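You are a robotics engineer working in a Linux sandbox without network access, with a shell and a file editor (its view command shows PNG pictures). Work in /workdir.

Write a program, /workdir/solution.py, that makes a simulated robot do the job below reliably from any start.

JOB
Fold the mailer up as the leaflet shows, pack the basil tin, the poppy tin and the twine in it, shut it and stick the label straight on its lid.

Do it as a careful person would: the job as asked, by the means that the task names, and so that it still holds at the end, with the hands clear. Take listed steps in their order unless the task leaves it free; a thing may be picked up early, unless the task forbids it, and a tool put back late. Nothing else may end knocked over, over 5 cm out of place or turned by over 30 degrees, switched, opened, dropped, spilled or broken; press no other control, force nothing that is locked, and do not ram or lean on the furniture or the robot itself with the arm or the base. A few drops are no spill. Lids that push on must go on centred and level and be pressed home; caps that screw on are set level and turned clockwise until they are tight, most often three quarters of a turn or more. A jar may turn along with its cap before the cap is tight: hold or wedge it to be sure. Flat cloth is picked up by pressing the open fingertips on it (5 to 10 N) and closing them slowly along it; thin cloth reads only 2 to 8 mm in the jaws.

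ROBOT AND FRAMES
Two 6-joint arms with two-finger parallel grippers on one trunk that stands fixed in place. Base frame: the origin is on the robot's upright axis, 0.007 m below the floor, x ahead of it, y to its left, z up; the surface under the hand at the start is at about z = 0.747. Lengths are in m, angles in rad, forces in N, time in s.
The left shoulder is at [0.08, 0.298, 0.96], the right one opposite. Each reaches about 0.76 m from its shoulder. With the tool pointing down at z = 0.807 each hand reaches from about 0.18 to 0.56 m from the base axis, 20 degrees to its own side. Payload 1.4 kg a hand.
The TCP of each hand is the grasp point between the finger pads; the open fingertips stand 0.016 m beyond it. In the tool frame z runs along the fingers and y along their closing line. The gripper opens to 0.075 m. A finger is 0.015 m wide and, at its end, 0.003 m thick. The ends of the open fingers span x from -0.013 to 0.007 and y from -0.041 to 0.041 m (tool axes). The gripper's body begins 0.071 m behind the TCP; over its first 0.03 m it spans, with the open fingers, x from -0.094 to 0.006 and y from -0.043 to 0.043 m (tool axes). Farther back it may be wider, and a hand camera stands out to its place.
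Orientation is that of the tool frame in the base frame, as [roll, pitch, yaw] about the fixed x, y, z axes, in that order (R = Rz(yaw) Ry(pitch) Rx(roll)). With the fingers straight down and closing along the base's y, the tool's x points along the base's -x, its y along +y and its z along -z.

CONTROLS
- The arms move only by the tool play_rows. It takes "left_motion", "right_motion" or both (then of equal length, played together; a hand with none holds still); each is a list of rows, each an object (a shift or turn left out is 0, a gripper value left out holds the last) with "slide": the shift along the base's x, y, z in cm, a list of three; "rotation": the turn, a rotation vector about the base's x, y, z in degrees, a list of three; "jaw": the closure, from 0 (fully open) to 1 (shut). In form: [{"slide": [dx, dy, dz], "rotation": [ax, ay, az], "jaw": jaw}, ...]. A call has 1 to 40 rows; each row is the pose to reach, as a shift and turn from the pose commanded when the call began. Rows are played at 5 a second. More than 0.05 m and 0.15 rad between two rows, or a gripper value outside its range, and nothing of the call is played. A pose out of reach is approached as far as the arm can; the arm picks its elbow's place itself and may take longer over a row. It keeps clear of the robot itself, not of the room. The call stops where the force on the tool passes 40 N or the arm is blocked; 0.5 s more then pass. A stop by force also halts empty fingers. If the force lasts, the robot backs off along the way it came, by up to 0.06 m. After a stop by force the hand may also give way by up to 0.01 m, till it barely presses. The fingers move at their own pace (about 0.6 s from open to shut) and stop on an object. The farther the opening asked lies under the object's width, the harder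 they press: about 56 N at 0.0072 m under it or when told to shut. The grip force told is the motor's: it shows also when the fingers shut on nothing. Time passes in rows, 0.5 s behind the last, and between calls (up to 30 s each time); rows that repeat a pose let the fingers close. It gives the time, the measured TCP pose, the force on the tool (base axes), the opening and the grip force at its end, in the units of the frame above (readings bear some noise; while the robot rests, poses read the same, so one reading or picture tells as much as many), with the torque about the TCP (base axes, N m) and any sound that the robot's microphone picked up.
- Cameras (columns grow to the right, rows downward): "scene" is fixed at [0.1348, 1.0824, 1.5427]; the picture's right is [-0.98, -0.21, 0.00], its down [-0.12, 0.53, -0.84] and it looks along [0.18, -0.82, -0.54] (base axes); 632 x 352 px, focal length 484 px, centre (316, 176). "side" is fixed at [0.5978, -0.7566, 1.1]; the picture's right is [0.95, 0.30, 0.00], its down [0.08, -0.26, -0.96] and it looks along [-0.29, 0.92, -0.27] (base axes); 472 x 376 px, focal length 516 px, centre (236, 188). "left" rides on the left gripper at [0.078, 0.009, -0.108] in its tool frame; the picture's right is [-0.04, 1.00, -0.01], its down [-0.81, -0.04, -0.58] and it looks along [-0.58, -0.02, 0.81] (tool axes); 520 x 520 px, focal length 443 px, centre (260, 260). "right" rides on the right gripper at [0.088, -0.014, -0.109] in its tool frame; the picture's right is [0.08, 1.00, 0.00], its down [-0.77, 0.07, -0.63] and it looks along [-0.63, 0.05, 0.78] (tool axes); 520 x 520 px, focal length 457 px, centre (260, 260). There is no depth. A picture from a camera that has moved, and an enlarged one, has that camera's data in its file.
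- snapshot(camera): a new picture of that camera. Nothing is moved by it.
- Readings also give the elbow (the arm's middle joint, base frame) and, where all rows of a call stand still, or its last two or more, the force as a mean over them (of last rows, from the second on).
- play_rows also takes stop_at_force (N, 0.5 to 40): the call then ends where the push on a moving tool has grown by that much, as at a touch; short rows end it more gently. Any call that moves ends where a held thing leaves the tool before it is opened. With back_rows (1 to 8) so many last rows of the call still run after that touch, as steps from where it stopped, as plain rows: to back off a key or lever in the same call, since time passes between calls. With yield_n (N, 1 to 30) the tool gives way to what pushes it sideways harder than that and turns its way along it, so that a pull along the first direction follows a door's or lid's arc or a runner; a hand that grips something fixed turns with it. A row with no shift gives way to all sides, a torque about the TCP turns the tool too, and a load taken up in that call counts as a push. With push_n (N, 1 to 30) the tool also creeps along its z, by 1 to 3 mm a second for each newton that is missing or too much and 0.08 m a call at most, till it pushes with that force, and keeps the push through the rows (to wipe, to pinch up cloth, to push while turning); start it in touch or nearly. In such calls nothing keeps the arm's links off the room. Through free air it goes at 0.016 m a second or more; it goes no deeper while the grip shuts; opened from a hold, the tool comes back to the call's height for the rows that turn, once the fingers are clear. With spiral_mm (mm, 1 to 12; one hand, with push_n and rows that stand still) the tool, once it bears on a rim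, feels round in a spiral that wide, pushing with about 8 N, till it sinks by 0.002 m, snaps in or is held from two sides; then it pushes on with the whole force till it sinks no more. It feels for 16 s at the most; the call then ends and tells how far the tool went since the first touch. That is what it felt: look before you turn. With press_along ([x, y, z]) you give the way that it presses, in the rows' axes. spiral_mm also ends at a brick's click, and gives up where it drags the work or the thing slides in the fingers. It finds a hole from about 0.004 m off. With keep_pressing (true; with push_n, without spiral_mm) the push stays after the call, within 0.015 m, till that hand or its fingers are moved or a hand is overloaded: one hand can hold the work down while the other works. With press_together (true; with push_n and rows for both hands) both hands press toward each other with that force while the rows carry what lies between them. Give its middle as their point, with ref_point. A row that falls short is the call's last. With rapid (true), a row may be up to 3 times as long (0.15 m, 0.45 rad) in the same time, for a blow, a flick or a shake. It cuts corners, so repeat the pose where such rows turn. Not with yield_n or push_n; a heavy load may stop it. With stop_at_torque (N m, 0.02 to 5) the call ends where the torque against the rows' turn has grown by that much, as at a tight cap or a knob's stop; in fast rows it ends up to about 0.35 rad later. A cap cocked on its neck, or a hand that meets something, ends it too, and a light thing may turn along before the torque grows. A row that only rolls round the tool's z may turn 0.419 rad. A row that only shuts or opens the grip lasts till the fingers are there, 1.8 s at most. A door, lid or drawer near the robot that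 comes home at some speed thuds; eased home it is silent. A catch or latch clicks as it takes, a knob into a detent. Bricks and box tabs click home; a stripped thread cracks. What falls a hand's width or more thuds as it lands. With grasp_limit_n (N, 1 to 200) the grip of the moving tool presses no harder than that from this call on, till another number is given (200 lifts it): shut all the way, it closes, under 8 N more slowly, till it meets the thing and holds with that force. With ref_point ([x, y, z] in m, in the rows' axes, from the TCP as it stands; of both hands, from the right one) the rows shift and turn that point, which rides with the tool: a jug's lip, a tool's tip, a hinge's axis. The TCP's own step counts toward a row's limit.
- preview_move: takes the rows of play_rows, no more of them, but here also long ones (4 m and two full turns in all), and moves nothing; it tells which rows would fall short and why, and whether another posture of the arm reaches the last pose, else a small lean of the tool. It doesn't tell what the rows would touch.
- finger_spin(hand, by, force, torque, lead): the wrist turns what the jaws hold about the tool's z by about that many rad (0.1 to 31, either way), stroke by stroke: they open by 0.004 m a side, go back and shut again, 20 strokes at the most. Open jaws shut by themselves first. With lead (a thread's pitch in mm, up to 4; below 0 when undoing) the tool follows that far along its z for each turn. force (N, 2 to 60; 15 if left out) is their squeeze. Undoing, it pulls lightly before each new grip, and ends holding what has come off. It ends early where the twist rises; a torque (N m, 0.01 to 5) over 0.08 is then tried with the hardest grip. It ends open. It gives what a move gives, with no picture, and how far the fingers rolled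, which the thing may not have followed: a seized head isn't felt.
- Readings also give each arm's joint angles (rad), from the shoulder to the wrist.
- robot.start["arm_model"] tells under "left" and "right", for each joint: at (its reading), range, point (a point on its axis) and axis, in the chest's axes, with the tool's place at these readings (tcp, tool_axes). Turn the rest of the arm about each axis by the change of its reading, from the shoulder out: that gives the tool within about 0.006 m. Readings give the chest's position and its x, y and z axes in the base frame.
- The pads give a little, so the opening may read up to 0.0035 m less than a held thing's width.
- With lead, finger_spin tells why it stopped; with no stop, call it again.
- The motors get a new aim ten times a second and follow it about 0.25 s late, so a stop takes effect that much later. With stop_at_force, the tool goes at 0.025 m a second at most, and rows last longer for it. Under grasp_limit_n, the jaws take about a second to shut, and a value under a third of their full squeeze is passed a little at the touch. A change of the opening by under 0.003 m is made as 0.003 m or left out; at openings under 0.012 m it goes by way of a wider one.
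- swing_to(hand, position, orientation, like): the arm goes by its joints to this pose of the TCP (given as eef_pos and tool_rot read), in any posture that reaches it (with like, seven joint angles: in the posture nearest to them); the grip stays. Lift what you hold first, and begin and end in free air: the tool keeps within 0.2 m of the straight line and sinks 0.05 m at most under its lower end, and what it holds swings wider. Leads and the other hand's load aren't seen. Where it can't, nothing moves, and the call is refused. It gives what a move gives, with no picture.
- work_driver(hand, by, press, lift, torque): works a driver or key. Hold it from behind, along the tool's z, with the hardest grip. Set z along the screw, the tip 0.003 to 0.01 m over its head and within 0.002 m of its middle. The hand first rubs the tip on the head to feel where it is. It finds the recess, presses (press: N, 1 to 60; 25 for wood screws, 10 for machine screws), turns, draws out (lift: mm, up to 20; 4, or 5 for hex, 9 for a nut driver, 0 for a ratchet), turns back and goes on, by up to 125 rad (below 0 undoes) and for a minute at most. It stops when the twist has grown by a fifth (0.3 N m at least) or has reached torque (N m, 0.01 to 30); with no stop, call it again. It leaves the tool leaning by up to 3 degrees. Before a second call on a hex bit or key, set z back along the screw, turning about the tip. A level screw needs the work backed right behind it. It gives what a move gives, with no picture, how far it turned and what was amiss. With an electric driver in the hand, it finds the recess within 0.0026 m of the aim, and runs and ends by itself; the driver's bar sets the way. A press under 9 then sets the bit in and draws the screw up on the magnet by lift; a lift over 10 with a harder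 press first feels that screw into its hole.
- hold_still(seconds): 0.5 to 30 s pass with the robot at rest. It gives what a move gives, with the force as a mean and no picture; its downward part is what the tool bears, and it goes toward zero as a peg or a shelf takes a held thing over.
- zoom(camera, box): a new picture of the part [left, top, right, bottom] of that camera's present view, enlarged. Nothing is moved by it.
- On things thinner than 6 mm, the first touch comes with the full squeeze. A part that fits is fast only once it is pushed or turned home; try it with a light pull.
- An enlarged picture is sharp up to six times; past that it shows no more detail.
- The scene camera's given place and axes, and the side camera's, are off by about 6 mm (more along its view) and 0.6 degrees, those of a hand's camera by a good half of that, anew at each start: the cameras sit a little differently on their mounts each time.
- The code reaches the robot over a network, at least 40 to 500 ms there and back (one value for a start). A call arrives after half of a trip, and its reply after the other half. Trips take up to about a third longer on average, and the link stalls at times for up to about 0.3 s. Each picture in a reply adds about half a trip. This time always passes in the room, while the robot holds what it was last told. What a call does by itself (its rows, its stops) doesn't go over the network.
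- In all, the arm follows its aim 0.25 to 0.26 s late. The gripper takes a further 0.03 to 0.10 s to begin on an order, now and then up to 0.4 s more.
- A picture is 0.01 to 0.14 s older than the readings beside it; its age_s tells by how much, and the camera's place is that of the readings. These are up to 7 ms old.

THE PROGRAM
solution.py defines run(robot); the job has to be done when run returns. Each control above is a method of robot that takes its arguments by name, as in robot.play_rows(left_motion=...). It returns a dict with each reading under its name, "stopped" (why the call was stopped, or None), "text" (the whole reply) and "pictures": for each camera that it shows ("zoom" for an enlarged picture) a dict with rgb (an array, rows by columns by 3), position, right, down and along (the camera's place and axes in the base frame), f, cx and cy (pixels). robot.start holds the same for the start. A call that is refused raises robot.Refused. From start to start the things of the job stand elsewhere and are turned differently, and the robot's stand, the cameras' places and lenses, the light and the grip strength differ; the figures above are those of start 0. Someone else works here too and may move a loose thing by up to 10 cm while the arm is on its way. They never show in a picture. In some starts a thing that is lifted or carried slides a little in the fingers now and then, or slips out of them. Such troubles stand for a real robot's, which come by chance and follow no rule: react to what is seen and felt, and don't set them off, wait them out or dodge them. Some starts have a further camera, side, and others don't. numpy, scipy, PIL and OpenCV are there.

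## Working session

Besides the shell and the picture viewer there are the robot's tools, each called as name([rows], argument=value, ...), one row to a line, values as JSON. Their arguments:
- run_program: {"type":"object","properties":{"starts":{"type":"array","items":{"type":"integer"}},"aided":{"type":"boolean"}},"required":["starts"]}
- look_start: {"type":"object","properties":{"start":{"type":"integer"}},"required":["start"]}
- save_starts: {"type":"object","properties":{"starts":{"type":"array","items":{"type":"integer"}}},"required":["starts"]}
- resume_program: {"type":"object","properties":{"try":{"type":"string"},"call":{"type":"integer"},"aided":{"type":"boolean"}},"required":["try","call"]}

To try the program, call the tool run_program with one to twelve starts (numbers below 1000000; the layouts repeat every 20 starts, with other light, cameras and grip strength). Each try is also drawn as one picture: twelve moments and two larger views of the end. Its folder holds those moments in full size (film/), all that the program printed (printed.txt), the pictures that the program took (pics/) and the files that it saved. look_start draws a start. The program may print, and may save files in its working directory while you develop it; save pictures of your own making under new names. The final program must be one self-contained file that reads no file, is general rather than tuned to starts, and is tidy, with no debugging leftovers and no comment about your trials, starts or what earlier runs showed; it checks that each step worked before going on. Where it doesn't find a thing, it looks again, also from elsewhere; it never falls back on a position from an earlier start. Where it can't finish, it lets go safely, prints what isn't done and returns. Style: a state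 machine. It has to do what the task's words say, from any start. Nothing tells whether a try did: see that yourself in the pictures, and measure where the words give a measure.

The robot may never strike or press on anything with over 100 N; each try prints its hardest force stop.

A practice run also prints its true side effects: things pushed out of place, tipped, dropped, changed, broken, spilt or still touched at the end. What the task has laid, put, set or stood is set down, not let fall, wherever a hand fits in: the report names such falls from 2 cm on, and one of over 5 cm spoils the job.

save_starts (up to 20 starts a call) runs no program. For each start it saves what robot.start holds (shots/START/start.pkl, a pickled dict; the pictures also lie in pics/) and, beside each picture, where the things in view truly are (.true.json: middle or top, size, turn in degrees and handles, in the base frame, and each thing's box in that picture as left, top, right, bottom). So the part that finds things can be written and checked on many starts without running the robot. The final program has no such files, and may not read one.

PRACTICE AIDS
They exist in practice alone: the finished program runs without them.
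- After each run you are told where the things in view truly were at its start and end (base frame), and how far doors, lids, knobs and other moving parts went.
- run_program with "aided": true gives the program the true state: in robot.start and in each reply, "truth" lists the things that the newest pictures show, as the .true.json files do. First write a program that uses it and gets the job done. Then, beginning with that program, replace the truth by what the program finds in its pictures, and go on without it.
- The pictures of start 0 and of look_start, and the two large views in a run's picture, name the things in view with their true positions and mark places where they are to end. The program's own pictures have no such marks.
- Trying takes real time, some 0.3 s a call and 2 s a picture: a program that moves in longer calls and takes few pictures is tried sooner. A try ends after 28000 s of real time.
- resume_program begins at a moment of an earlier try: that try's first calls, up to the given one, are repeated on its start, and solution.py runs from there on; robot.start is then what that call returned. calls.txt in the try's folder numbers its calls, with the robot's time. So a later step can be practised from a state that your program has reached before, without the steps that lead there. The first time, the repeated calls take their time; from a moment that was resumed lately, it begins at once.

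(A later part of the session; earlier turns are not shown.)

```bash
cd /workdir; cat src/f_job.py; sed -n 1,200p src/g_fold.py
```

```text
# ---------------------------------------------------------- finding things

# Views of the blank: fingertip place, lean ahead and inward, camera bearing, gap.
CALIBRATION_VIEWS = [((30, 80, 170), 10, 0, 0, OPEN), ((40, 90, 130), 0, 0, 0, 0), ((30, 130, 80), 0, 45, 70, 0),
                     ((60, 130, 70), 10, 35, -40, OPEN), ((0, 120, 70), 0, 0, -60, 0), ((-40, 110, 60), 0, 0, 90, 0),
                     ((-40, 40, 70), 25, 20, 40, 0), ((130, 100, 80), 35, 10, 20, 0), ((150, 90, 90), 0, 15, 120, 0),
                     ((40, 110, 80), -25, 35, 120, 0)]
GOODS = "basil tin", "poppy tin", "twine"
SEARCH_PLACES = (480, 280), (320, 300), (640, 330), (470, 480), (600, 120), (400, 40), (280, 480), (620, 520), (250, 130)
# How the sides and the lid stand where they have not stayed shut.
SPRUNG_OPEN = [{side + " outer": 52, side + " top": 30, side + " inner": 74} for side in ("left", "right")] + [{"lid": 48, "flap": 60}]


class Seeing(Workplace):
    def clear_view(self):
        """Takes the hands to where they hide least of the table from the scene camera."""
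        table = np.array(list(product(range(220, 620, 30), range(-260, 320, 30), [742])))

        def waiting(arm):
            places = [hinge(arm.chain.base, Z, arm.sign * degrees) @ self.rest(arm)[0] for degrees in (0, 45, -70)]
            return min(places, key=lambda T: self.scene_view.hidden(table, arm.balls(arm.joints_for(T), OPEN)).sum())

        self.move({arm: [self.rest(arm), waiting(arm)] for arm in self.arms}, 200)

    def find_mailer(self):
        self.clear_view()
        self.mailer, score = find_blank(self.overview(), 742.0)
        picture = self.overview(apply(self.mailer, 1.15 * BLANK_RIM[0]))
        picture.card_green = self.card_green["scene"] = card_green_at(picture, self.mailer)
        sight = sight_blank(picture, inv(self.mailer) @ picture.pose, 30, 0.03)
        if not sight or sight[3] < 0.3:
            self.mailer = None
            raise Trouble("the mailer is not to be seen")
        (points, pixels, normals), share = sight[2:]

        def level(v):
            return self.mailer @ pose(v[:3], rotvec(v[3] * Z))

        def misfit(v):
            return np.sum((picture.project(apply(level(v), points), picture.told @ nudge(v[4:])) - pixels) * normals, 1)

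        spread = np.r_[50, 50, 15, 0.2, [4] * 3, [0.007] * 3]
        v, _ = gauss_newton(misfit, np.zeros(10), spread, 3, 100)
        v, _ = gauss_newton(misfit, v, spread, 3)
        self.mailer, self.scene_error = level(v), nudge(v[4:])
        self.trace(f'scene {score:.2f} {share:.2f} {len(points)}')

    def calibrate(self, arm, views):
        """Learns the errors of an arm's readings from pictures of the flat blank."""
        out = []
        for point, ahead, inward, side, gap in views:
            waypoint = self.site(arm)(point, lean(ahead, inward, bearing(side)), gap)
            if self.ease(arm, [waypoint], self.gauge(arm)) < 8:
                out += ['-']
                continue
            picture = self.look_from(arm, waypoint)
            if not arm.sights:
                picture.card_green = self.card_green[arm.side] = card_green_at(picture, self.mailer)
            if len(arm.fingers) < 4:
                arm.fingers.append(finger_edges(picture, arm.mount @ nudge(arm.errors[arm.MOUNT]), arm.gap))
            sight = sight_blank(picture, inv(self.mailer) @ picture.pose)
            if sight and sight[3] > 0.5:
                points, pixels, normals = sight[2]
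                arm.add_sight((apply(self.mailer, points), pixels, normals), self.mailer @ sight[0])
                arm.calibrate()
            out += ['%.1f' % apart(self.mailer @ sight[0] @ inv(arm.mount @ nudge(arm.errors[arm.MOUNT])), arm.tip)[0] if sight and sight[3] > 0.5 else 'x']
        self.trace(arm.side[0] + ' cal ' + ' '.join(out))

    def find_things(self, attempt):
        self.find_mailer()
        self.travel(self.left, self.rest(self.left))
        self.calibrate(self.right, CALIBRATION_VIEWS[:2])
        self.find_feeder()
        self.calibrate(self.right, CALIBRATION_VIEWS[2:8])
        self.travel(self.right, self.rest(self.right))
        self.calibrate(self.left, CALIBRATION_VIEWS[:8])
        self.find_goods()

    def outlook(self, arm):
        return self.site(arm)((-60, 160, 190), lean(17, 4, Y), OPEN)

    def unsettled(self):
        """The folds that were worked on since they were last measured, and so may have come out any way."""
        return [name for name in PANELS if self.folds[name] != self.measured[name]]

    def measure(self, pictures, loose=()):
        """Fits the mailer's place and folds to the pictures, and gives the share of its edges that were found."""
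        self.utmost.update({name: max(self.utmost[name], self.folds[name]) for name in self.unsettled()})
        ranges = {name: np.arange(-48 if "front ear" in name else 0, self.utmost[name] + 12, 4)
                  for name in loose if name not in ("floor", *self.fixed)}
        guesses = [self.folds] + [self.measured] * (self.measured != self.folds)
        guesses += [{**self.folds, **sprung} for sprung in SPRUNG_OPEN if set(sprung) <= set(loose)]
        guesses = [{**guess, "floor": tipped} for guess in guesses for tipped in [0] + [guess["back"] - 4] * bool(15 < guess["back"] < 42)]
        views = [CardView(picture, self.arms) for picture in pictures]
        mailer, folds, share = fit_shape(views, self.mailer, guesses, ranges, self.fixed)
        self.fitted(pictures, mailer, folds, share, loose)
        if share > 0.4:
            self.mailer, self.measured = mailer, dict(folds)
            self.folds.update(folds)
        return share

    def survey(self):
        """Measures the mailer, if need be more than once; hands that hold nothing go where they see it well."""
        share, loose = 1, self.unsettled()
        for _ in range(4):
            expected, doubting = self.mailer, share < 0.55
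            for arm in sorted(self.arms, key=lambda arm: -self.ease(arm, [self.outlook(arm)], self.gauge(arm))):
                if not arm.push.any() and not arm.carrying:
                    self.travel(arm, self.outlook(arm))
            pictures = [self.look(arm) for arm in self.arms]
            if doubting:
                pictures.append(self.overview(card_points(self.mailer, self.folds)[:, None] + np.outer((-100, 100), X + Y)))
            share = self.measure(pictures, PANELS if doubting else loose)
            if share > (0.4 if doubting else 0.55) and apart(expected, self.mailer)[0] < 25:
                return
        raise Trouble("the mailer can't be made out")

    def label_in(self, picture, guess=None):
        """The pose of the label on its feeder, or None."""
        if guess is None:
            guess = find_label(TopView(picture, self.arms, self.table + 75, 3.0))
        label = None if guess is None else fit_label(picture, self.arms, guess, vec(12, 12, 4, 0.02, 0.02, 0.1))
        return None if label is None else pose(label[:3, 3], rot(Z, yaw_of(label)))

    def goods_in(self, picture):
        view = TopView(picture, self.arms, self.table + 20, 1.0)
        return {name: Good(*drum) for name, drum in {**find_tins(view), **find_twine(view)}.items()}

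    def find_feeder(self):
        """Looks for the label where it was last seen, then all over the right of the table."""
        places = [] if self.feeder is None else [(self.feeder[:3, 3], 240)]
        places += [(vec(x, y, self.table + 75), 360) for x, y in ((480, -290), (400, -420), (640, -420), (640, -180), (340, -200))]
        for place, distance in places:
            label = self.label_in(self.view(self.right, place, distance))
            if label is not None:
                self.feeder = label
                return
        raise Trouble("the label is not to be seen")

    def find_goods(self, names=GOODS):
        """Looks into the mailer if it is folded up, then all over the left of the table."""
        places = [(apply(self.mailer, (-5, y, 20)), 240) for y in (-45, 45) if self.fixed]
        places += [(vec(x, y, self.table), 420) for x, y in SEARCH_PLACES]
        for place, distance in places:
            self.goods.update(self.goods_in(self.view(self.left, place, distance)))
            if all(name in self.goods for name in names):
                return
        raise Trouble("not to be seen: " + ", ".join(name for name in names if name not in self.goods))


# ----------------------------------------------------------------- folding

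# Torque (N mm) at which each kind of crease yields.
CREASE = {"front": 215, "back": 215, "lid": 195, "flap": 185, "ear": 22, "outer": 110, "top": 105, "inner": 105, "wing": 95}
SIDEWAYS = lean(0, 35, Y)
HANDHOLDS = ("left inner", vec(0, 188, 0)), ("left outer", vec(0, 140, 0)), ("lid", vec(160, 60, 0))
SIDE_TOP = vec(-18, 100, 55)
EAR_IN = 68
LATCHED = {"front ear": 89.5, "back ear": 89.5, "outer": 89.5, "top": 81.5, "inner": 97.7}
ROCKING_DRIFT = pose((6, -3, 0), rot(Z, 3))
WING_FORK = {"left": lean(0, 62, -Y), "right": lean(0, 55, Y)}


def sprung(degrees):
    """The angle to which a crease springs back."""
    return 0.58 * max(0, degrees - 12)


def at_angle(value, degrees):
    return value(degrees) if callable(value) else value


def ramp(angles, values):
    return lambda degrees: np.interp(degrees, angles, values)


def turning(*keys):
    """Attitude that goes through keys of (fold angle, lean ahead, lean inward, camera bearing)."""
    angles, *columns = zip(*keys)

    def attitude(degrees):
        ahead, inward, side = (np.interp(degrees, angles, column) for column in columns)
        return lean(ahead, inward, bearing(side))

    return attitude


class Folding(Seeing):
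    def seen_from(self, arm):
        """The folds as they are for this arm's site, in which its own side is the left one."""
        swap = {"left": arm.side, "right": self.other(arm).side}
        return {name: self.folds[" ".join(swap.get(word, word) for word in name.split())] for name in PANELS}

    def spot(self, arm, panel, point, **folds):
        return apply(panel_poses({**self.seen_from(arm), **folds})[panel], point)

    def work(self, arm, path, speed=30, **options):
        """Moves one hand while the other, if it holds the mailer down, pushes back as hard."""
        holder, paths, push = self.other(arm), {arm: path}, arm.push
        if holder.push[2] < -5:
            paths[holder] = []
            for waypoint in path:
                push = next((part for part in waypoint if np.ndim(part) == 1), push)
                paths[holder].append(vec(*(-0.7 * push[:2]), holder.push[2]))
        self.move(paths, speed, **options)

    def press(self, arm, force):
        """Pushes with this force, or with as much of it as keeps the reading clear of the robot's force stop."""
        self.move({arm: [0.6 * force]})
        self.move({arm: [np.clip(0.6 + (33 - np.linalg.norm(arm.force)) / np.linalg.norm(force), 0.6, 1) * force]})

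    def hold(self, arm, gap, press, *options):
        """Presses the mailer down, by the first pair of point and attitude that there is room for."""
        site, room = self.site(arm), self.gauge(arm, "card")
        point, attitude = max(options, key=lambda option: min(12, self.ease(arm, [site(*option, gap)], room)))
        self.travel(arm, site(self.spot(arm, "floor", point) + 20 * Z, attitude, gap))
        self.move({arm: [site(point + 3 * Z, attitude, gap)]}, 50)
        self.press(arm, -press * Z)
        self.folds["floor"] = self.measured["floor"] = 0
        out = ''
        for _ in range(2 if gap else 0):
            out += ' %s' % np.degrees(rot_log((arm.tip @ inv(arm.goal))[:3, :3]))
            self.move({arm: [arm.tip]})
        self.trace('hold' + out + ' force %s' % arm.force, gap)

    def release(self, arm, lift=25):
        if arm.push.any():
            self.move({arm: [0 * Z, arm.goal @ pose(lift * Z / arm.goal[2, 2])]}, 100)

    def sweep(self, arm, crease, point, angles, attitude, gap=0, finger=None, along=0, panel=None, most=5, offset=0 * Z,
              overlap=0):
        """Carries a fingertip round a crease, pushing as hard as the crease needs, and harder where it falls short."""
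        site, folds, name = self.site(arm, offset), self.seen_from(arm), crease.replace("left", arm.side)
        _, pivot, axis, _ = PANELS[crease]
        rest, extra = sprung(folds[crease]) if arm.push.any() else folds[crease], 0.0
        out = ''
        for first, last in zip(angles, angles[1:]):
            path, self.planned = [], []
            for degrees in np.linspace(first, last, 2 + int(abs(last - first) / 12))[1:]:
                poses = panel_poses({**folds, crease: degrees})
                tip = apply(poses[panel or crease], at_angle(point, degrees))
                turn = poses[crease][:3, :3] @ axis
                way = np.cross(turn, tip - apply(poses[crease], pivot))
                load = np.interp(degrees, (rest, max(rest, 0) / 0.58 + 12), (0, 1))
                if crease in ("front", "back"):
                    load *= np.interp(degrees, (131, 140), (1, 1.5))
                push = CREASE[crease.split()[-1]] * load / np.linalg.norm(way) + extra * min(1, 3 * load) * (last > first)
                force = push * unit(way) + at_angle(along, degrees) * np.cross(turn, unit(way)) * (last > first)
                if overlap:
                    tip = tip - unit(way) * bulge(at_angle(attitude, degrees), unit(way), overlap)
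                path.append(site(tip, at_angle(attitude, degrees), at_angle(gap, degrees), finger) + site.force(*force))
                self.planned.append({**self.folds, name: max(rest, degrees)})
            self.work(arm, path)
            self.folds[name], rest = max(rest, last), max(rest, sprung(last))
            way = site.force(*unit(way))[0]
            short = arm.short() @ way
            extra = np.clip(extra + short / (way @ arm.give() @ way), -1, most)
            out += ' %d:%.1f/%.0f' % (last, push, short)
            self.glance('%s %d' % (name, last))
        self.trace(name + out)

    def drag(self, goal):
        """Slides the mailer over the table under the open fingertips of both hands."""
        places, gap = {}, 30 if self.fixed else 60
        for arm in self.right, self.left:
            room, still, options = self.gauge(arm, "card"), self.gauge(arm, "card", "arm"), []
            flat = [point for panel, point in HANDHOLDS if abs(self.spot(arm, panel, point, floor=0)[2]) < 15]
            for point, attitude in product([SIDE_TOP] if self.fixed else flat or [60 * Y],
                                           (SIDEWAYS, lean(0, 8, Y), lean(18, 8, Y), lean(5, 20, -X))):
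                start, end = (Site(mailer, arm)(point, attitude, gap) for mailer in (self.mailer, goal))
                options.append((min(15, self.ease(arm, [start], room), self.ease(arm, [end], still)), point, attitude))
            _, point, attitude = max(options, key=lambda option: option[0])
            places[arm] = Site(np.eye(4), arm)(point + 2 * Z, attitude)[0]
            self.travel(arm, self.site(arm)(self.spot(arm, "floor", point) + 20 * Z, attitude, gap))
        self.move({arm: [self.mailer @ place, -3.5 * Z] for arm, place in places.items()}, 40)
        pulls = {arm: 4 * unit(((goal - self.mailer) @ place)[:3, 3] + 1e-6) for arm, place in places.items()}
        self.planned = None
        self.mailer = goal
        self.move({arm: [(pose(pulls[arm]) @ goal @ place, pulls[arm] - 3.5 * Z), (goal @ place, -3.5 * Z)]
                   for arm, place in places.items()}, 40)
        self.trace('dragged %s' % [arm.short().round() for arm in self.arms])
        self.move({arm: [0 * Z, goal @ pose(25 * Z) @ place] for arm, place in places.items()}, 100)

    def bring(self, station):
        for _ in range(4):
            if self.lies_at(station, 12):
                return
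            self.drag(station)
            self.survey()

    def pry(self, arm, crease, edge, attitude, gap, push, angles):
        """Lifts a flat panel off the table by pushing the outer finger against its cut edge."""
        out = np.cross(Z, PANELS[crease][2])
        site = self.site(arm)
        self.travel(arm, site(edge + 6 * out + 20 * Z, attitude(0), gap, out))
        self.move({arm: [site(edge + 5 * out, attitude(0), gap, out), -2 * Z]}, 30)
        offset = -arm.short() * Z
        site = self.site(arm, offset)
        self.work(arm, [site(edge, attitude(0), gap, out) + site.force(*(-push * out - 2 * Z)), site.force(*(-push * out))])
        across = site.force(*out)[0]
        self.trace('pry z %.1f edge %.1f' % (offset[2], across @ arm.short()))
        self.sweep(arm, crease, edge, angles, attitude, gap, out, push, None, 1, offset - across * (across @ arm.short()))
        self.work(arm, [(0 * Z,), self.site(arm)(edge + 9 * out + 28 * Z, attitude(0), gap, out)], 60)

    def lift_back(self, attempt):
        """Starts the back wall's fold: a finger slides under the lid by way of its left wing."""
        def fork(degrees):
            return lean(0, 66, rot(Y, -np.clip(degrees - 5, 0, 85)) @ -X)

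        arm, holder, lower, gap = self.left, self.right, X - Z, ramp((0, 60), (70, 30))
        if self.folds["left wing"] < 9:
            self.hold(holder, OPEN, 22, ((130, 50, 0), lean(0, 30, Y)), ((105, 50, 0), lean(5, 28, Y)),
                      ((125, 72, 0), lean(10, 12, Y)), ((90, 50, 0), lean(8, 25, Y)))
            self.pry(arm, "left wing", vec(168, 139.3, 0), lambda a: lean(14, 12 - 0.5 * a, -X), 30,
                     (6, 7.5, 5)[attempt % 3], (0, 15, 28, 42))
            self.folds["left wing"] = 15
            self.release(holder)
            return
        self.hold(holder, 40, 20, ((-5, 25, 0), lean(0, 30, Y)))
        site = self.site(arm)
        self.travel(arm, site((155, 160, 30), fork(0), 70, lower))
        self.move({arm: [site((155, 160, 12), fork(0), 70, lower), site((155, 150, 0), fork(0), 70, lower), -1.5 * Z]}, 30)
        self.work(arm, [site((155, 72, 0), fork(0), 70, lower) + site.force(0, -3, -1.5)], 40)
        self.trace('under %s' % arm.short().round())
        self.sweep(arm, "back", (155, 72, -11), (8, 25, 50, 82, 35), fork, gap, lower, most=2)
        self.work(arm, [site(swung("back", 35, (155, 165, -11)), fork(35), gap(35), lower) + (0 * Z,)], 100)
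        self.release(holder)

    def raise_front(self, attempt):
        """Pushing the lifted lid down rocks the front up, so that a fingertip gets under its edge."""
        def point(degrees):
            slant, depth = np.radians(min(90, degrees + 23)), np.interp(degrees, (32, 67), (17, 12))
            return -108.7 + depth * np.sin(slant), 32, -3 - depth * np.cos(slant)

        arm, holder, rest, attitude = self.right, self.left, self.folds["front"], lean(32, 8, Y)
        floor, aslant = vec(18, 45, 0), lean(10, 38, -X)
        self.bring(self.stations["front"])
        if rest >= 32:
            self.hold(holder, 0, 6, (floor, aslant))
        else:
            rock = [self.site(holder)(swung("back", self.folds["back"] + turn, (170, 40, 5)), lean(25, 25, -X))
                    for turn in (10, 0, -9, -18)]
            self.travel(holder, rock[0])
        site, first = self.site(arm), max(32, rest - 5)
        start = swung("front", first, point(first))
        self.travel(arm, site(start + vec(-20, 0, 20), lean(27, 8, Y)))
        self.move({arm: [site(start - 20 * X, lean(27, 8, Y))]})
        if rest < 32:
            self.move({holder: rock})
            self.mailer = self.mailer @ ROCKING_DRIFT
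```

```bash
cd /workdir; sed -n 201,500p src/g_fold.py
```

```text
            site = self.site(arm)
        self.move({arm: [site(start, attitude)]}, 40)
        self.settle(arm, tolerance=2)
        self.glance('under')
        if rest < 32:
            self.travel(holder, self.site(holder)(floor + 60 * Z, aslant))
            self.move({holder: [self.site(holder)(floor + 3 * Z, aslant)]})
        self.move({holder: [vec(-2, 0, -13)], arm: [site.force(*rot(Y, first) @ (4, 0, 3 * (rest < 25)))]}, 40)
        self.press(holder, vec(-3, 0, -23))
        self.trace('holder %s %s' % (holder.force, holder.short().round()))
        self.folds["front"] = max(20, rest / 0.58 + 12)
        angles = [first] + [a for a in (50, 75, 100, 125, 140, 151, 158, 160, 161 + attempt) if a > first + 10] + [70]
        self.sweep(arm, "front", point, angles, attitude, along=ramp((30, 65, 130, 160), (4.5, 1.5, 1.5, 0)), most=10)
        self.work(arm, [site((-85, 32, 70), attitude) + (0 * Z,)], 100)
        self.folds.update({"front": 88, "left front ear": -35, "right front ear": -35})
        self.release(holder)

    def raise_back(self, attempt):
        self.bring(self.stations["back"])
        arm, holder, hook, rest = self.left, self.right, lean(0, 62, -X), self.folds["back"]
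        self.hold(holder, OPEN, 25, ((0, 188, 0), lean(0, 40, Y)))
        site = self.site(arm)
        self.travel(arm, site(swung("back", rest - 6, (168, 170, -10)), hook))
        self.move({arm: [site(swung("back", rest - 6, (168, 72, -10)), hook)]}, 100)
        angles = [rest - 4] + [a for a in (60, 90, 115, 132, 142, 143) if a > rest + 10] + [75]
        self.sweep(arm, "back", (168, 72, -8), angles, hook, along=ramp((30, 60, 130, 160), (0, 1, 1, 0)), most=2.5)
        self.work(arm, [site(swung("back", 72, (168, 170, -8)), hook) + (0 * Z,)], 80)
        self.release(holder)

    def fold_ears(self, arm):
        self.bring(self.stations[arm.side + " ears"])
        holder, site, folds = self.other(arm), self.site(arm), self.seen_from(arm)
        self.hold(holder, 24, 16, ((-2, 48, 0), lean(0, 32, Y)))
        for ear, start, above, point, attitude in (
                ("left back ear", (80, 138, -30), (0, 50, 35), (76, 136, -1.5),
                 turning((-15, 35, 42, 10), (45, 42, 45, 25), (90, 35, 32, 70), (155, 30, 22, 80))),
                ("left front ear", (-80, 140, -20), (10, 35, 35), (-76, 139, -1.5),
                 turning((-15, 0, 40, 115), (60, 0, 42, 100), (155, 5, 32, 85)))):
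            if folds[ear] < EAR_IN:
                first, start = folds[ear] - 10, self.spot(arm, ear, start)
                self.travel(arm, site(start + above, attitude(first - 5)))
                self.move({arm: [site(start, attitude(first - 5))]}, 100)
                angles = [first] + [a for a in (60, 110, 150, 151) if a > first + 25] + [70]
                self.sweep(arm, ear, point, angles, attitude, overlap=20, most=2)
                self.work(arm, [site((np.sign(point[0]) * 20, 170, 60), attitude(80)) + (0 * Z,)], 120)
        self.release(holder)

    def lid_grip(self, arm, degrees, lift=0, following=1.0):
        turn = rot(Y, following * (90 - degrees))
        return self.site(arm)(swung("back", degrees, (203 + lift, 48, 0)), [turn @ way for way in lean(0, 32, Y)])

    def take_lid(self, arm):
        """Takes the lid by its top and stands it upright, so as to hold the mailer by it."""
        rest = self.folds["back"] + 0.6 * self.folds["lid"]
        self.travel(arm, (self.lid_grip(arm, rest, 80, 0)[0], 64))
        self.move({arm: [self.lid_grip(arm, rest, 0, 0.4)[0]]}, 100)
        self.settle(arm, tolerance=2.5, tries=1)
        self.move({arm: [24.0, self.lid_grip(arm, rest / 2 + 45, 0, 0.6), 0.0, 0.0, self.lid_grip(arm, 90), -4 * Z]}, grasp_limit_n=40)
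        self.folds.update(back=90, lid=0)
        self.trace('lid gap %.1f' % arm.gap)
        if arm.gap < 1.2:
            raise Trouble("the fingers missed the lid")

    def slide(self, arm, station):
        """Takes the mailer to a station by its lid, and looks where it has got to."""
        for _ in range(3):
            if not self.lies_at(station, 10):
                self.travel(self.other(arm), self.rest(self.other(arm)))
                self.move({arm: [0 * Z, station @ inv(self.mailer) @ arm.goal, -4 * Z]}, 50)
                self.mailer = station
            self.survey()
            if self.lies_at(station, 12):
                return

    def lies_at(self, station, reach):
        distance, angle = apart(self.mailer, station)
        return distance < reach and np.degrees(angle) < reach / 3

    def leave_lid(self, arm):
        self.move({arm: [self.lid_grip(arm, 86), 0 * Z, 50.0, self.lid_grip(arm, 86, 90) + (50.0,)]}, 120)
        self.folds["back"] = 85

    def stand_side(self, arm):
        """Gets a finger under a flat side while the other hand lifts the mailer, and folds the side up and over."""
        site, holder = self.site(arm), self.other(arm)
        attitude = turning((10, 20, 48, 0), (60, 30, 42, 0), (90, 34, 30, 0))
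        leaning, upright = (78, 91) if self.folds[holder.side + " outer"] < 45 else (87, 88)
        self.travel(arm, site((0, 250, 30), attitude(0)))
        self.move({arm: [site((0, 240, 4), attitude(0)), site((0, 192, 4), attitude(0))],
                   holder: [self.lid_grip(holder, 88, 72) + (0 * Z,), 0.0]}, 60)
        self.glance('lifted')
        self.move({arm: [site((0, 192, 22), attitude(0)) + site.force(0, 0, 1), 0.0, 0.0],
                   holder: [self.lid_grip(holder, 88), -6 * Z, self.lid_grip(holder, leaning)]}, 50)
        self.folds["back"] = leaning
        self.sweep(arm, "left outer", (0, 192, -1.5), (14, 40, 65, 92), attitude, ramp((35, 85), (0, 48)), -Y, 0, "left inner", 2)
        self.folds[arm.side + " outer"] = 90
        for angles in (0, 60), (60, 90):
            self.sweep(arm, "left top", lambda a: (-2, 196 + a / 22, -1.5), angles, turning((0, 34, 30, 0), (80, 34, 6, 0)), 48,
                       -Y, panel="left inner", most=2)
            self.move({holder: [self.lid_grip(holder, upright)]}, 40)

    def catch_side(self, arm):
        """Stands a side that has sprung open upright again, with the outer finger."""
        site, holder, rest = self.site(arm), self.other(arm), self.folds[arm.side + " outer"]
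        attitude, point = turning((50, 30, 48, 0), (90, 34, 32, 0)), vec(0, 146, -1.5)
        start = swung("left outer", max(5, rest - 14), point)
        self.move({holder: [self.lid_grip(holder, 89) + (-6 * Z,)]}, 40)
        self.travel(arm, site(start + vec(0, 35, 35), attitude(0), OPEN, Y))
        self.move({arm: [site(start, attitude(0), OPEN, Y)]})
        self.sweep(arm, "left outer", point, (max(8, rest - 10), 80, 92), attitude, ramp((60, 92), (OPEN, 55)), Y, most=2)
        self.work(arm, [site((0, 105, 45), lean(34, 16, -X), 46, Y) + site.force(0, -1, -1)])
        self.folds.update({arm.side + " outer": 90, arm.side + " top": 90, arm.side + " inner": 25})

    def tuck_side(self, arm):
        """Swings the inner wall down, pinches it to the outer one and draws it down so that its tabs catch."""
        site, attitude = self.site(arm), turning((0, 34, 6, 0), (40, 34, 0, 0))
        self.folds["back"] = 89
        self.sweep(arm, "left inner", lambda a: (-2, 200 + a / 25, -1.5), (0, 35, 70), attitude,
                   lambda a: 12 + 36 * np.cos(np.radians(a)), -Y, -1, most=2)
        self.pinch_side(arm, 8.5)

    def pinch_side(self, arm, gap):
        """Pinches the inner wall to the outer one, which brings its tabs over their slots, and draws it down."""
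        site, attitude = self.site(arm), lean(34, 0, -X)
        self.folds.update({arm.side + " outer": 90, arm.side + " top": 80, arm.side + " inner": 99})
        self.move({arm: [site((0, 100, 15), attitude, gap) + (-2 * Z,), gap, gap]}, 30, grasp_limit_n=200)
        if arm.gap > 12:
            self.move({arm: [(arm.tip, 0 * Z), 26.0, 5 * Z, gap, gap, gap]})
            self.trace('again %.1f' % arm.gap)
        self.move({arm: [(arm.tip, -6 * Z), -12 * Z, gap, gap]}, 30)
        self.trace('drawn %.1f %.0f %s' % (arm.gap, self.robot.grip[arm.side], arm.short().round()))
        if arm.gap < 12 and not self.clicked():
            self.move({arm: [site.force(0, -3, -18), site.force(0, 3, -20), -20 * Z]}, 40)
        self.work(arm, [(-5 * Z,), (30.0,), (0 * Z,), site((-20, 100, 85), attitude, 30)], 80)

    def curl(self, side):
        return self.folds[side + " top"] + self.folds[side + " inner"]

    def closed(self, side):
        return self.folds[side + " outer"] > 80 and self.curl(side) > 125

    def clicked(self):
        return self.heard.count("click") >= 2

    def latch_side(self, arm):
        """Presses on the top of a side, pinching it anew between times, until both its tabs are heard to click."""
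        upright = lean(10, 15, Y)
        for gap, y, press in (None, 96, 20), (7, 96, 24), (9, 93, 26), (5, 99, 28):
            if self.clicked():
                break
            if gap:
                self.travel(arm, self.site(arm)((-10, 98, 80), lean(34, 0, -X), 32))
                self.move({arm: [self.site(arm)((0, 98, 16), lean(34, 0, -X), 32)]})
                self.settle(arm)
                self.pinch_side(arm, gap)
            self.survey()
            if not self.closed(arm.side):
                return
            site = self.site(arm)
            self.travel(arm, site((0, y, 70), upright, 40))
            self.settle(arm)
            self.move({arm: [site((0, y, 60), upright, 40)]})
            self.press(arm, -press * Z)
            self.move({arm: [0 * Z, site((0, y, 72), upright, 40)]})
        if self.clicked():
            latched = {"front": 88.3, **{f"{arm.side} {part}": degrees for part, degrees in LATCHED.items()}}
            for known in self.folds, self.measured, self.fixed:
                known.update(latched)

    def close_side(self, arm):
        holder = self.other(arm)
        self.take_lid(holder)
        self.slide(holder, self.stations[arm.side + " side"])
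        if self.folds[arm.side + " outer"] < 75:
            self.heard = ""
        if not self.closed(arm.side) and not self.clicked():
            (self.stand_side if self.curl(arm.side) < 40 else self.catch_side)(arm)
            self.tuck_side(arm)
        self.latch_side(arm)
        if "right inner" in self.fixed:
            self.slide(holder, self.stations["box"])
        self.leave_lid(holder)

    def fold_wing(self, arm):
        """Folds a wing flat onto the lid and keeps hold of both."""
        site, attitude, rest = self.site(arm), WING_FORK[arm.side], self.folds[arm.side + " wing"]
        start = self.spot(arm, "left wing", (164, 127, -16))
        self.travel(arm, site(start + vec(0, 45, 20), attitude))
        self.move({arm: [site(start, attitude)]}, 100)
        self.sweep(arm, "left wing", (164, 124, -3), [rest - 10] + [a for a in (45, 90) if a > rest + 15] + [135], attitude,
                   lambda a: max(0, 36 * np.sin(np.radians(a)) + a / 11), -X, most=2)
        self.work(arm, [site((50, 62, 110), attitude, 11) + (0 * Z,), (11.0,)])
        self.move({arm: [site((51, 62, 110), attitude, 0), 0.0, 0.0, 0.0]}, grasp_limit_n=40)
        self.trace('wing gap %.1f' % arm.gap)
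        if not 4.2 < arm.gap < 12:
            self.folds[arm.side + " wing"] = max(rest, 45)
            self.move({arm: [site((45, 70, 110), attitude, 40), site((40, 170, 125), attitude, 50)]}, 80)
            raise Trouble(f"the fingers missed the {arm.side} wing")
        self.folds[arm.side + " wing"] = 172

    def leave_wing(self, arm):
        site, attitude = self.site(arm), WING_FORK[arm.side]
        self.folds[arm.side + " wing"] = 92
        self.move({arm: [site((40, 72, 110), attitude, 44) + (0 * Z,), site((38, 105, 112), attitude, 50)]}, 40)
        self.move({arm: [site((30, 170, 140), attitude, 50)]}, 120)

    def fold_flap(self, arm):
        site = self.site(arm)

        def attitude(degrees):
            return [rot(Y, np.interp(degrees, (0, 100), (-5, 22))) @ way for way in lean(0, 40, Y)]

        start = self.spot(arm, "flap", (252, 25, -16))
        self.move({arm: [site(start + 35 * Z, attitude(0)), site(start, attitude(0))]}, 100)
        self.sweep(arm, "flap", (251, 25, -3), (-15, 18, 32, 48, 65, 85, 105), attitude, ramp((0, 60, 105), (0, 45, 52)), -X,
                   along=ramp((40, 90), (-1, 1)), most=4, offset=site.force(-7, 0, 0)[0])

    def straddle(self, arm, lid, flap, wider=0, y=-15):
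        """Waypoint with one fingertip on the flap and the other on the lid."""
        turn = rot(Y, 22 - lid)
        front = self.spot(arm, "flap", (248, y, -3), lid=lid, flap=flap)
        gap = (self.spot(arm, "lid", (213, y, -3), lid=lid) - front) @ rot(Y, -lid) @ X / np.cos(np.radians(22))
        attitude = [rot(Y, np.interp(lid, (0, 63, 70, 78), (22, -41, -43, -8))) @ way for way in lean(0, 40, Y)]
        return self.site(arm)(front + gap * turn @ X, attitude, gap + wider, X)

    def shut_lid(self, attempt):
        """Pinches the flap toward the lid and lowers both, while the other hand stands behind the mailer as a stop."""
        if not self.lies_at(self.stations["box"], 27):
            self.bring(self.stations["box"])
        arm, stop, first, rest = self.right, self.left, max(0, self.folds["lid"]), min(80, self.folds["flap"])

        def step(lid, flap=118):
            along = np.interp(lid, (20, 62), (5, 4.2 + attempt / 2)) * np.interp(flap, (rest, 112), (0, 1))
            across = (CREASE["lid"] * np.interp(lid, (first, first / 0.58 + 12), (0, 1)) - 22 * along) / 80
            return self.straddle(arm, lid, flap) + self.site(arm).force(*rot(Y, -lid) @ (-across, 0, -along))

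        behind = [self.site(stop)(point, lean(0, 57, -X)) for point in ((85, 60, 40), (72, 34, 8), (62, 32, 1))]
        self.travel(stop, behind[0])
        self.move({stop: behind[1:]})
        self.settle(stop, tolerance=2, tries=1)
        self.move({stop: [-6 * Z]})
        tip, gap = self.straddle(arm, first, rest - 8, 12)
        shift = (11, 17, 6)[attempt % 3]
        above, astride = (pose(self.site(arm).force(*rot(Y, -first) @ (shift, 0, up))[0]) @ tip for up in (32, 0))
        self.travel(arm, (above, gap))
        self.move({arm: [astride]})
        self.settle(arm, tolerance=2.5, tries=1)
        self.work(arm, [step(first, flap) for flap in (rest + 5, 90, 102)] + [step(first + 3, 110), step(first + 6, 116)])
        for lid in [a for a in (25, 45) if a > first + 15] + [62, 70]:
            if arm.short()[2] < -22:
                raise Trouble("the lid does not go down")
            self.work(arm, [step(lid - 5), step(lid)])
            self.glance('lid %d %s' % (lid, arm.short().round()))
        for lid, press, wider in (73, 3.5, 0), (78, 4.5, 0), (86, 6, 20), (90, 12, 20):
            self.work(arm, [self.straddle(arm, lid, 118, wider) + (-press * Z,)] * 2, 50)
            self.glance('lid %d %s' % (lid, arm.short().round()))
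        self.folds.update(lid=91, flap=89)
        self.release(arm, 40)
        self.move({stop: [0 * Z, behind[1], behind[0]]})

    def press_home(self, attempt):
        """Presses on the lid at its hinge and at its front edge, and feels whether the two are level."""
        arm, upright, heights = self.left, lean(0, 12, Y), []
        self.travel(self.right, self.rest(self.right))
        for x in 42, -36:
            above, on = (self.site(arm)((x, 0, z), upright) for z in (85, 56))
            self.travel(arm, above)
            self.move({arm: [on]})
            self.press(arm, -(12 + 5 * attempt) * Z)
            heights.append(arm.tip[2, 3])
            self.move({arm: [0 * Z, above]}, 100)
        self.lid_rise = heights[1] - heights[0]
        self.trace('lid rise %.1f at %.1f' % (self.lid_rise, heights[0] - self.mailer[2, 3]))

    def bend_right_wing(self, attempt):
        self.take_lid(self.left)
        self.slide(self.left, self.stations["box"])
        self.fold_wing(self.right)
        self.leave_wing(self.right)
        self.wing_folded = True
        self.leave_lid(self.left)

    def bend_flap(self, attempt):
        left, right = self.arms
        self.take_lid(right)
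        self.slide(right, self.stations["box"])
        self.fold_wing(left)
        self.move({left: [-6 * Z]})
        self.move({right: [0 * Z, 30.0, self.lid_grip(right, 89, 85) + (30.0,)]}, 100)
        self.fold_flap(right)
        tip, gap = self.straddle(right, 0, 50, 10, 25)
        self.move({right: [self.straddle(right, 0, 85, 4, 25) + (-1 * Z,), (tip, gap, 0 * Z), pose(35 * Z) @ tip]})
        self.folds["flap"] = 62
        self.leave_wing(left)
```

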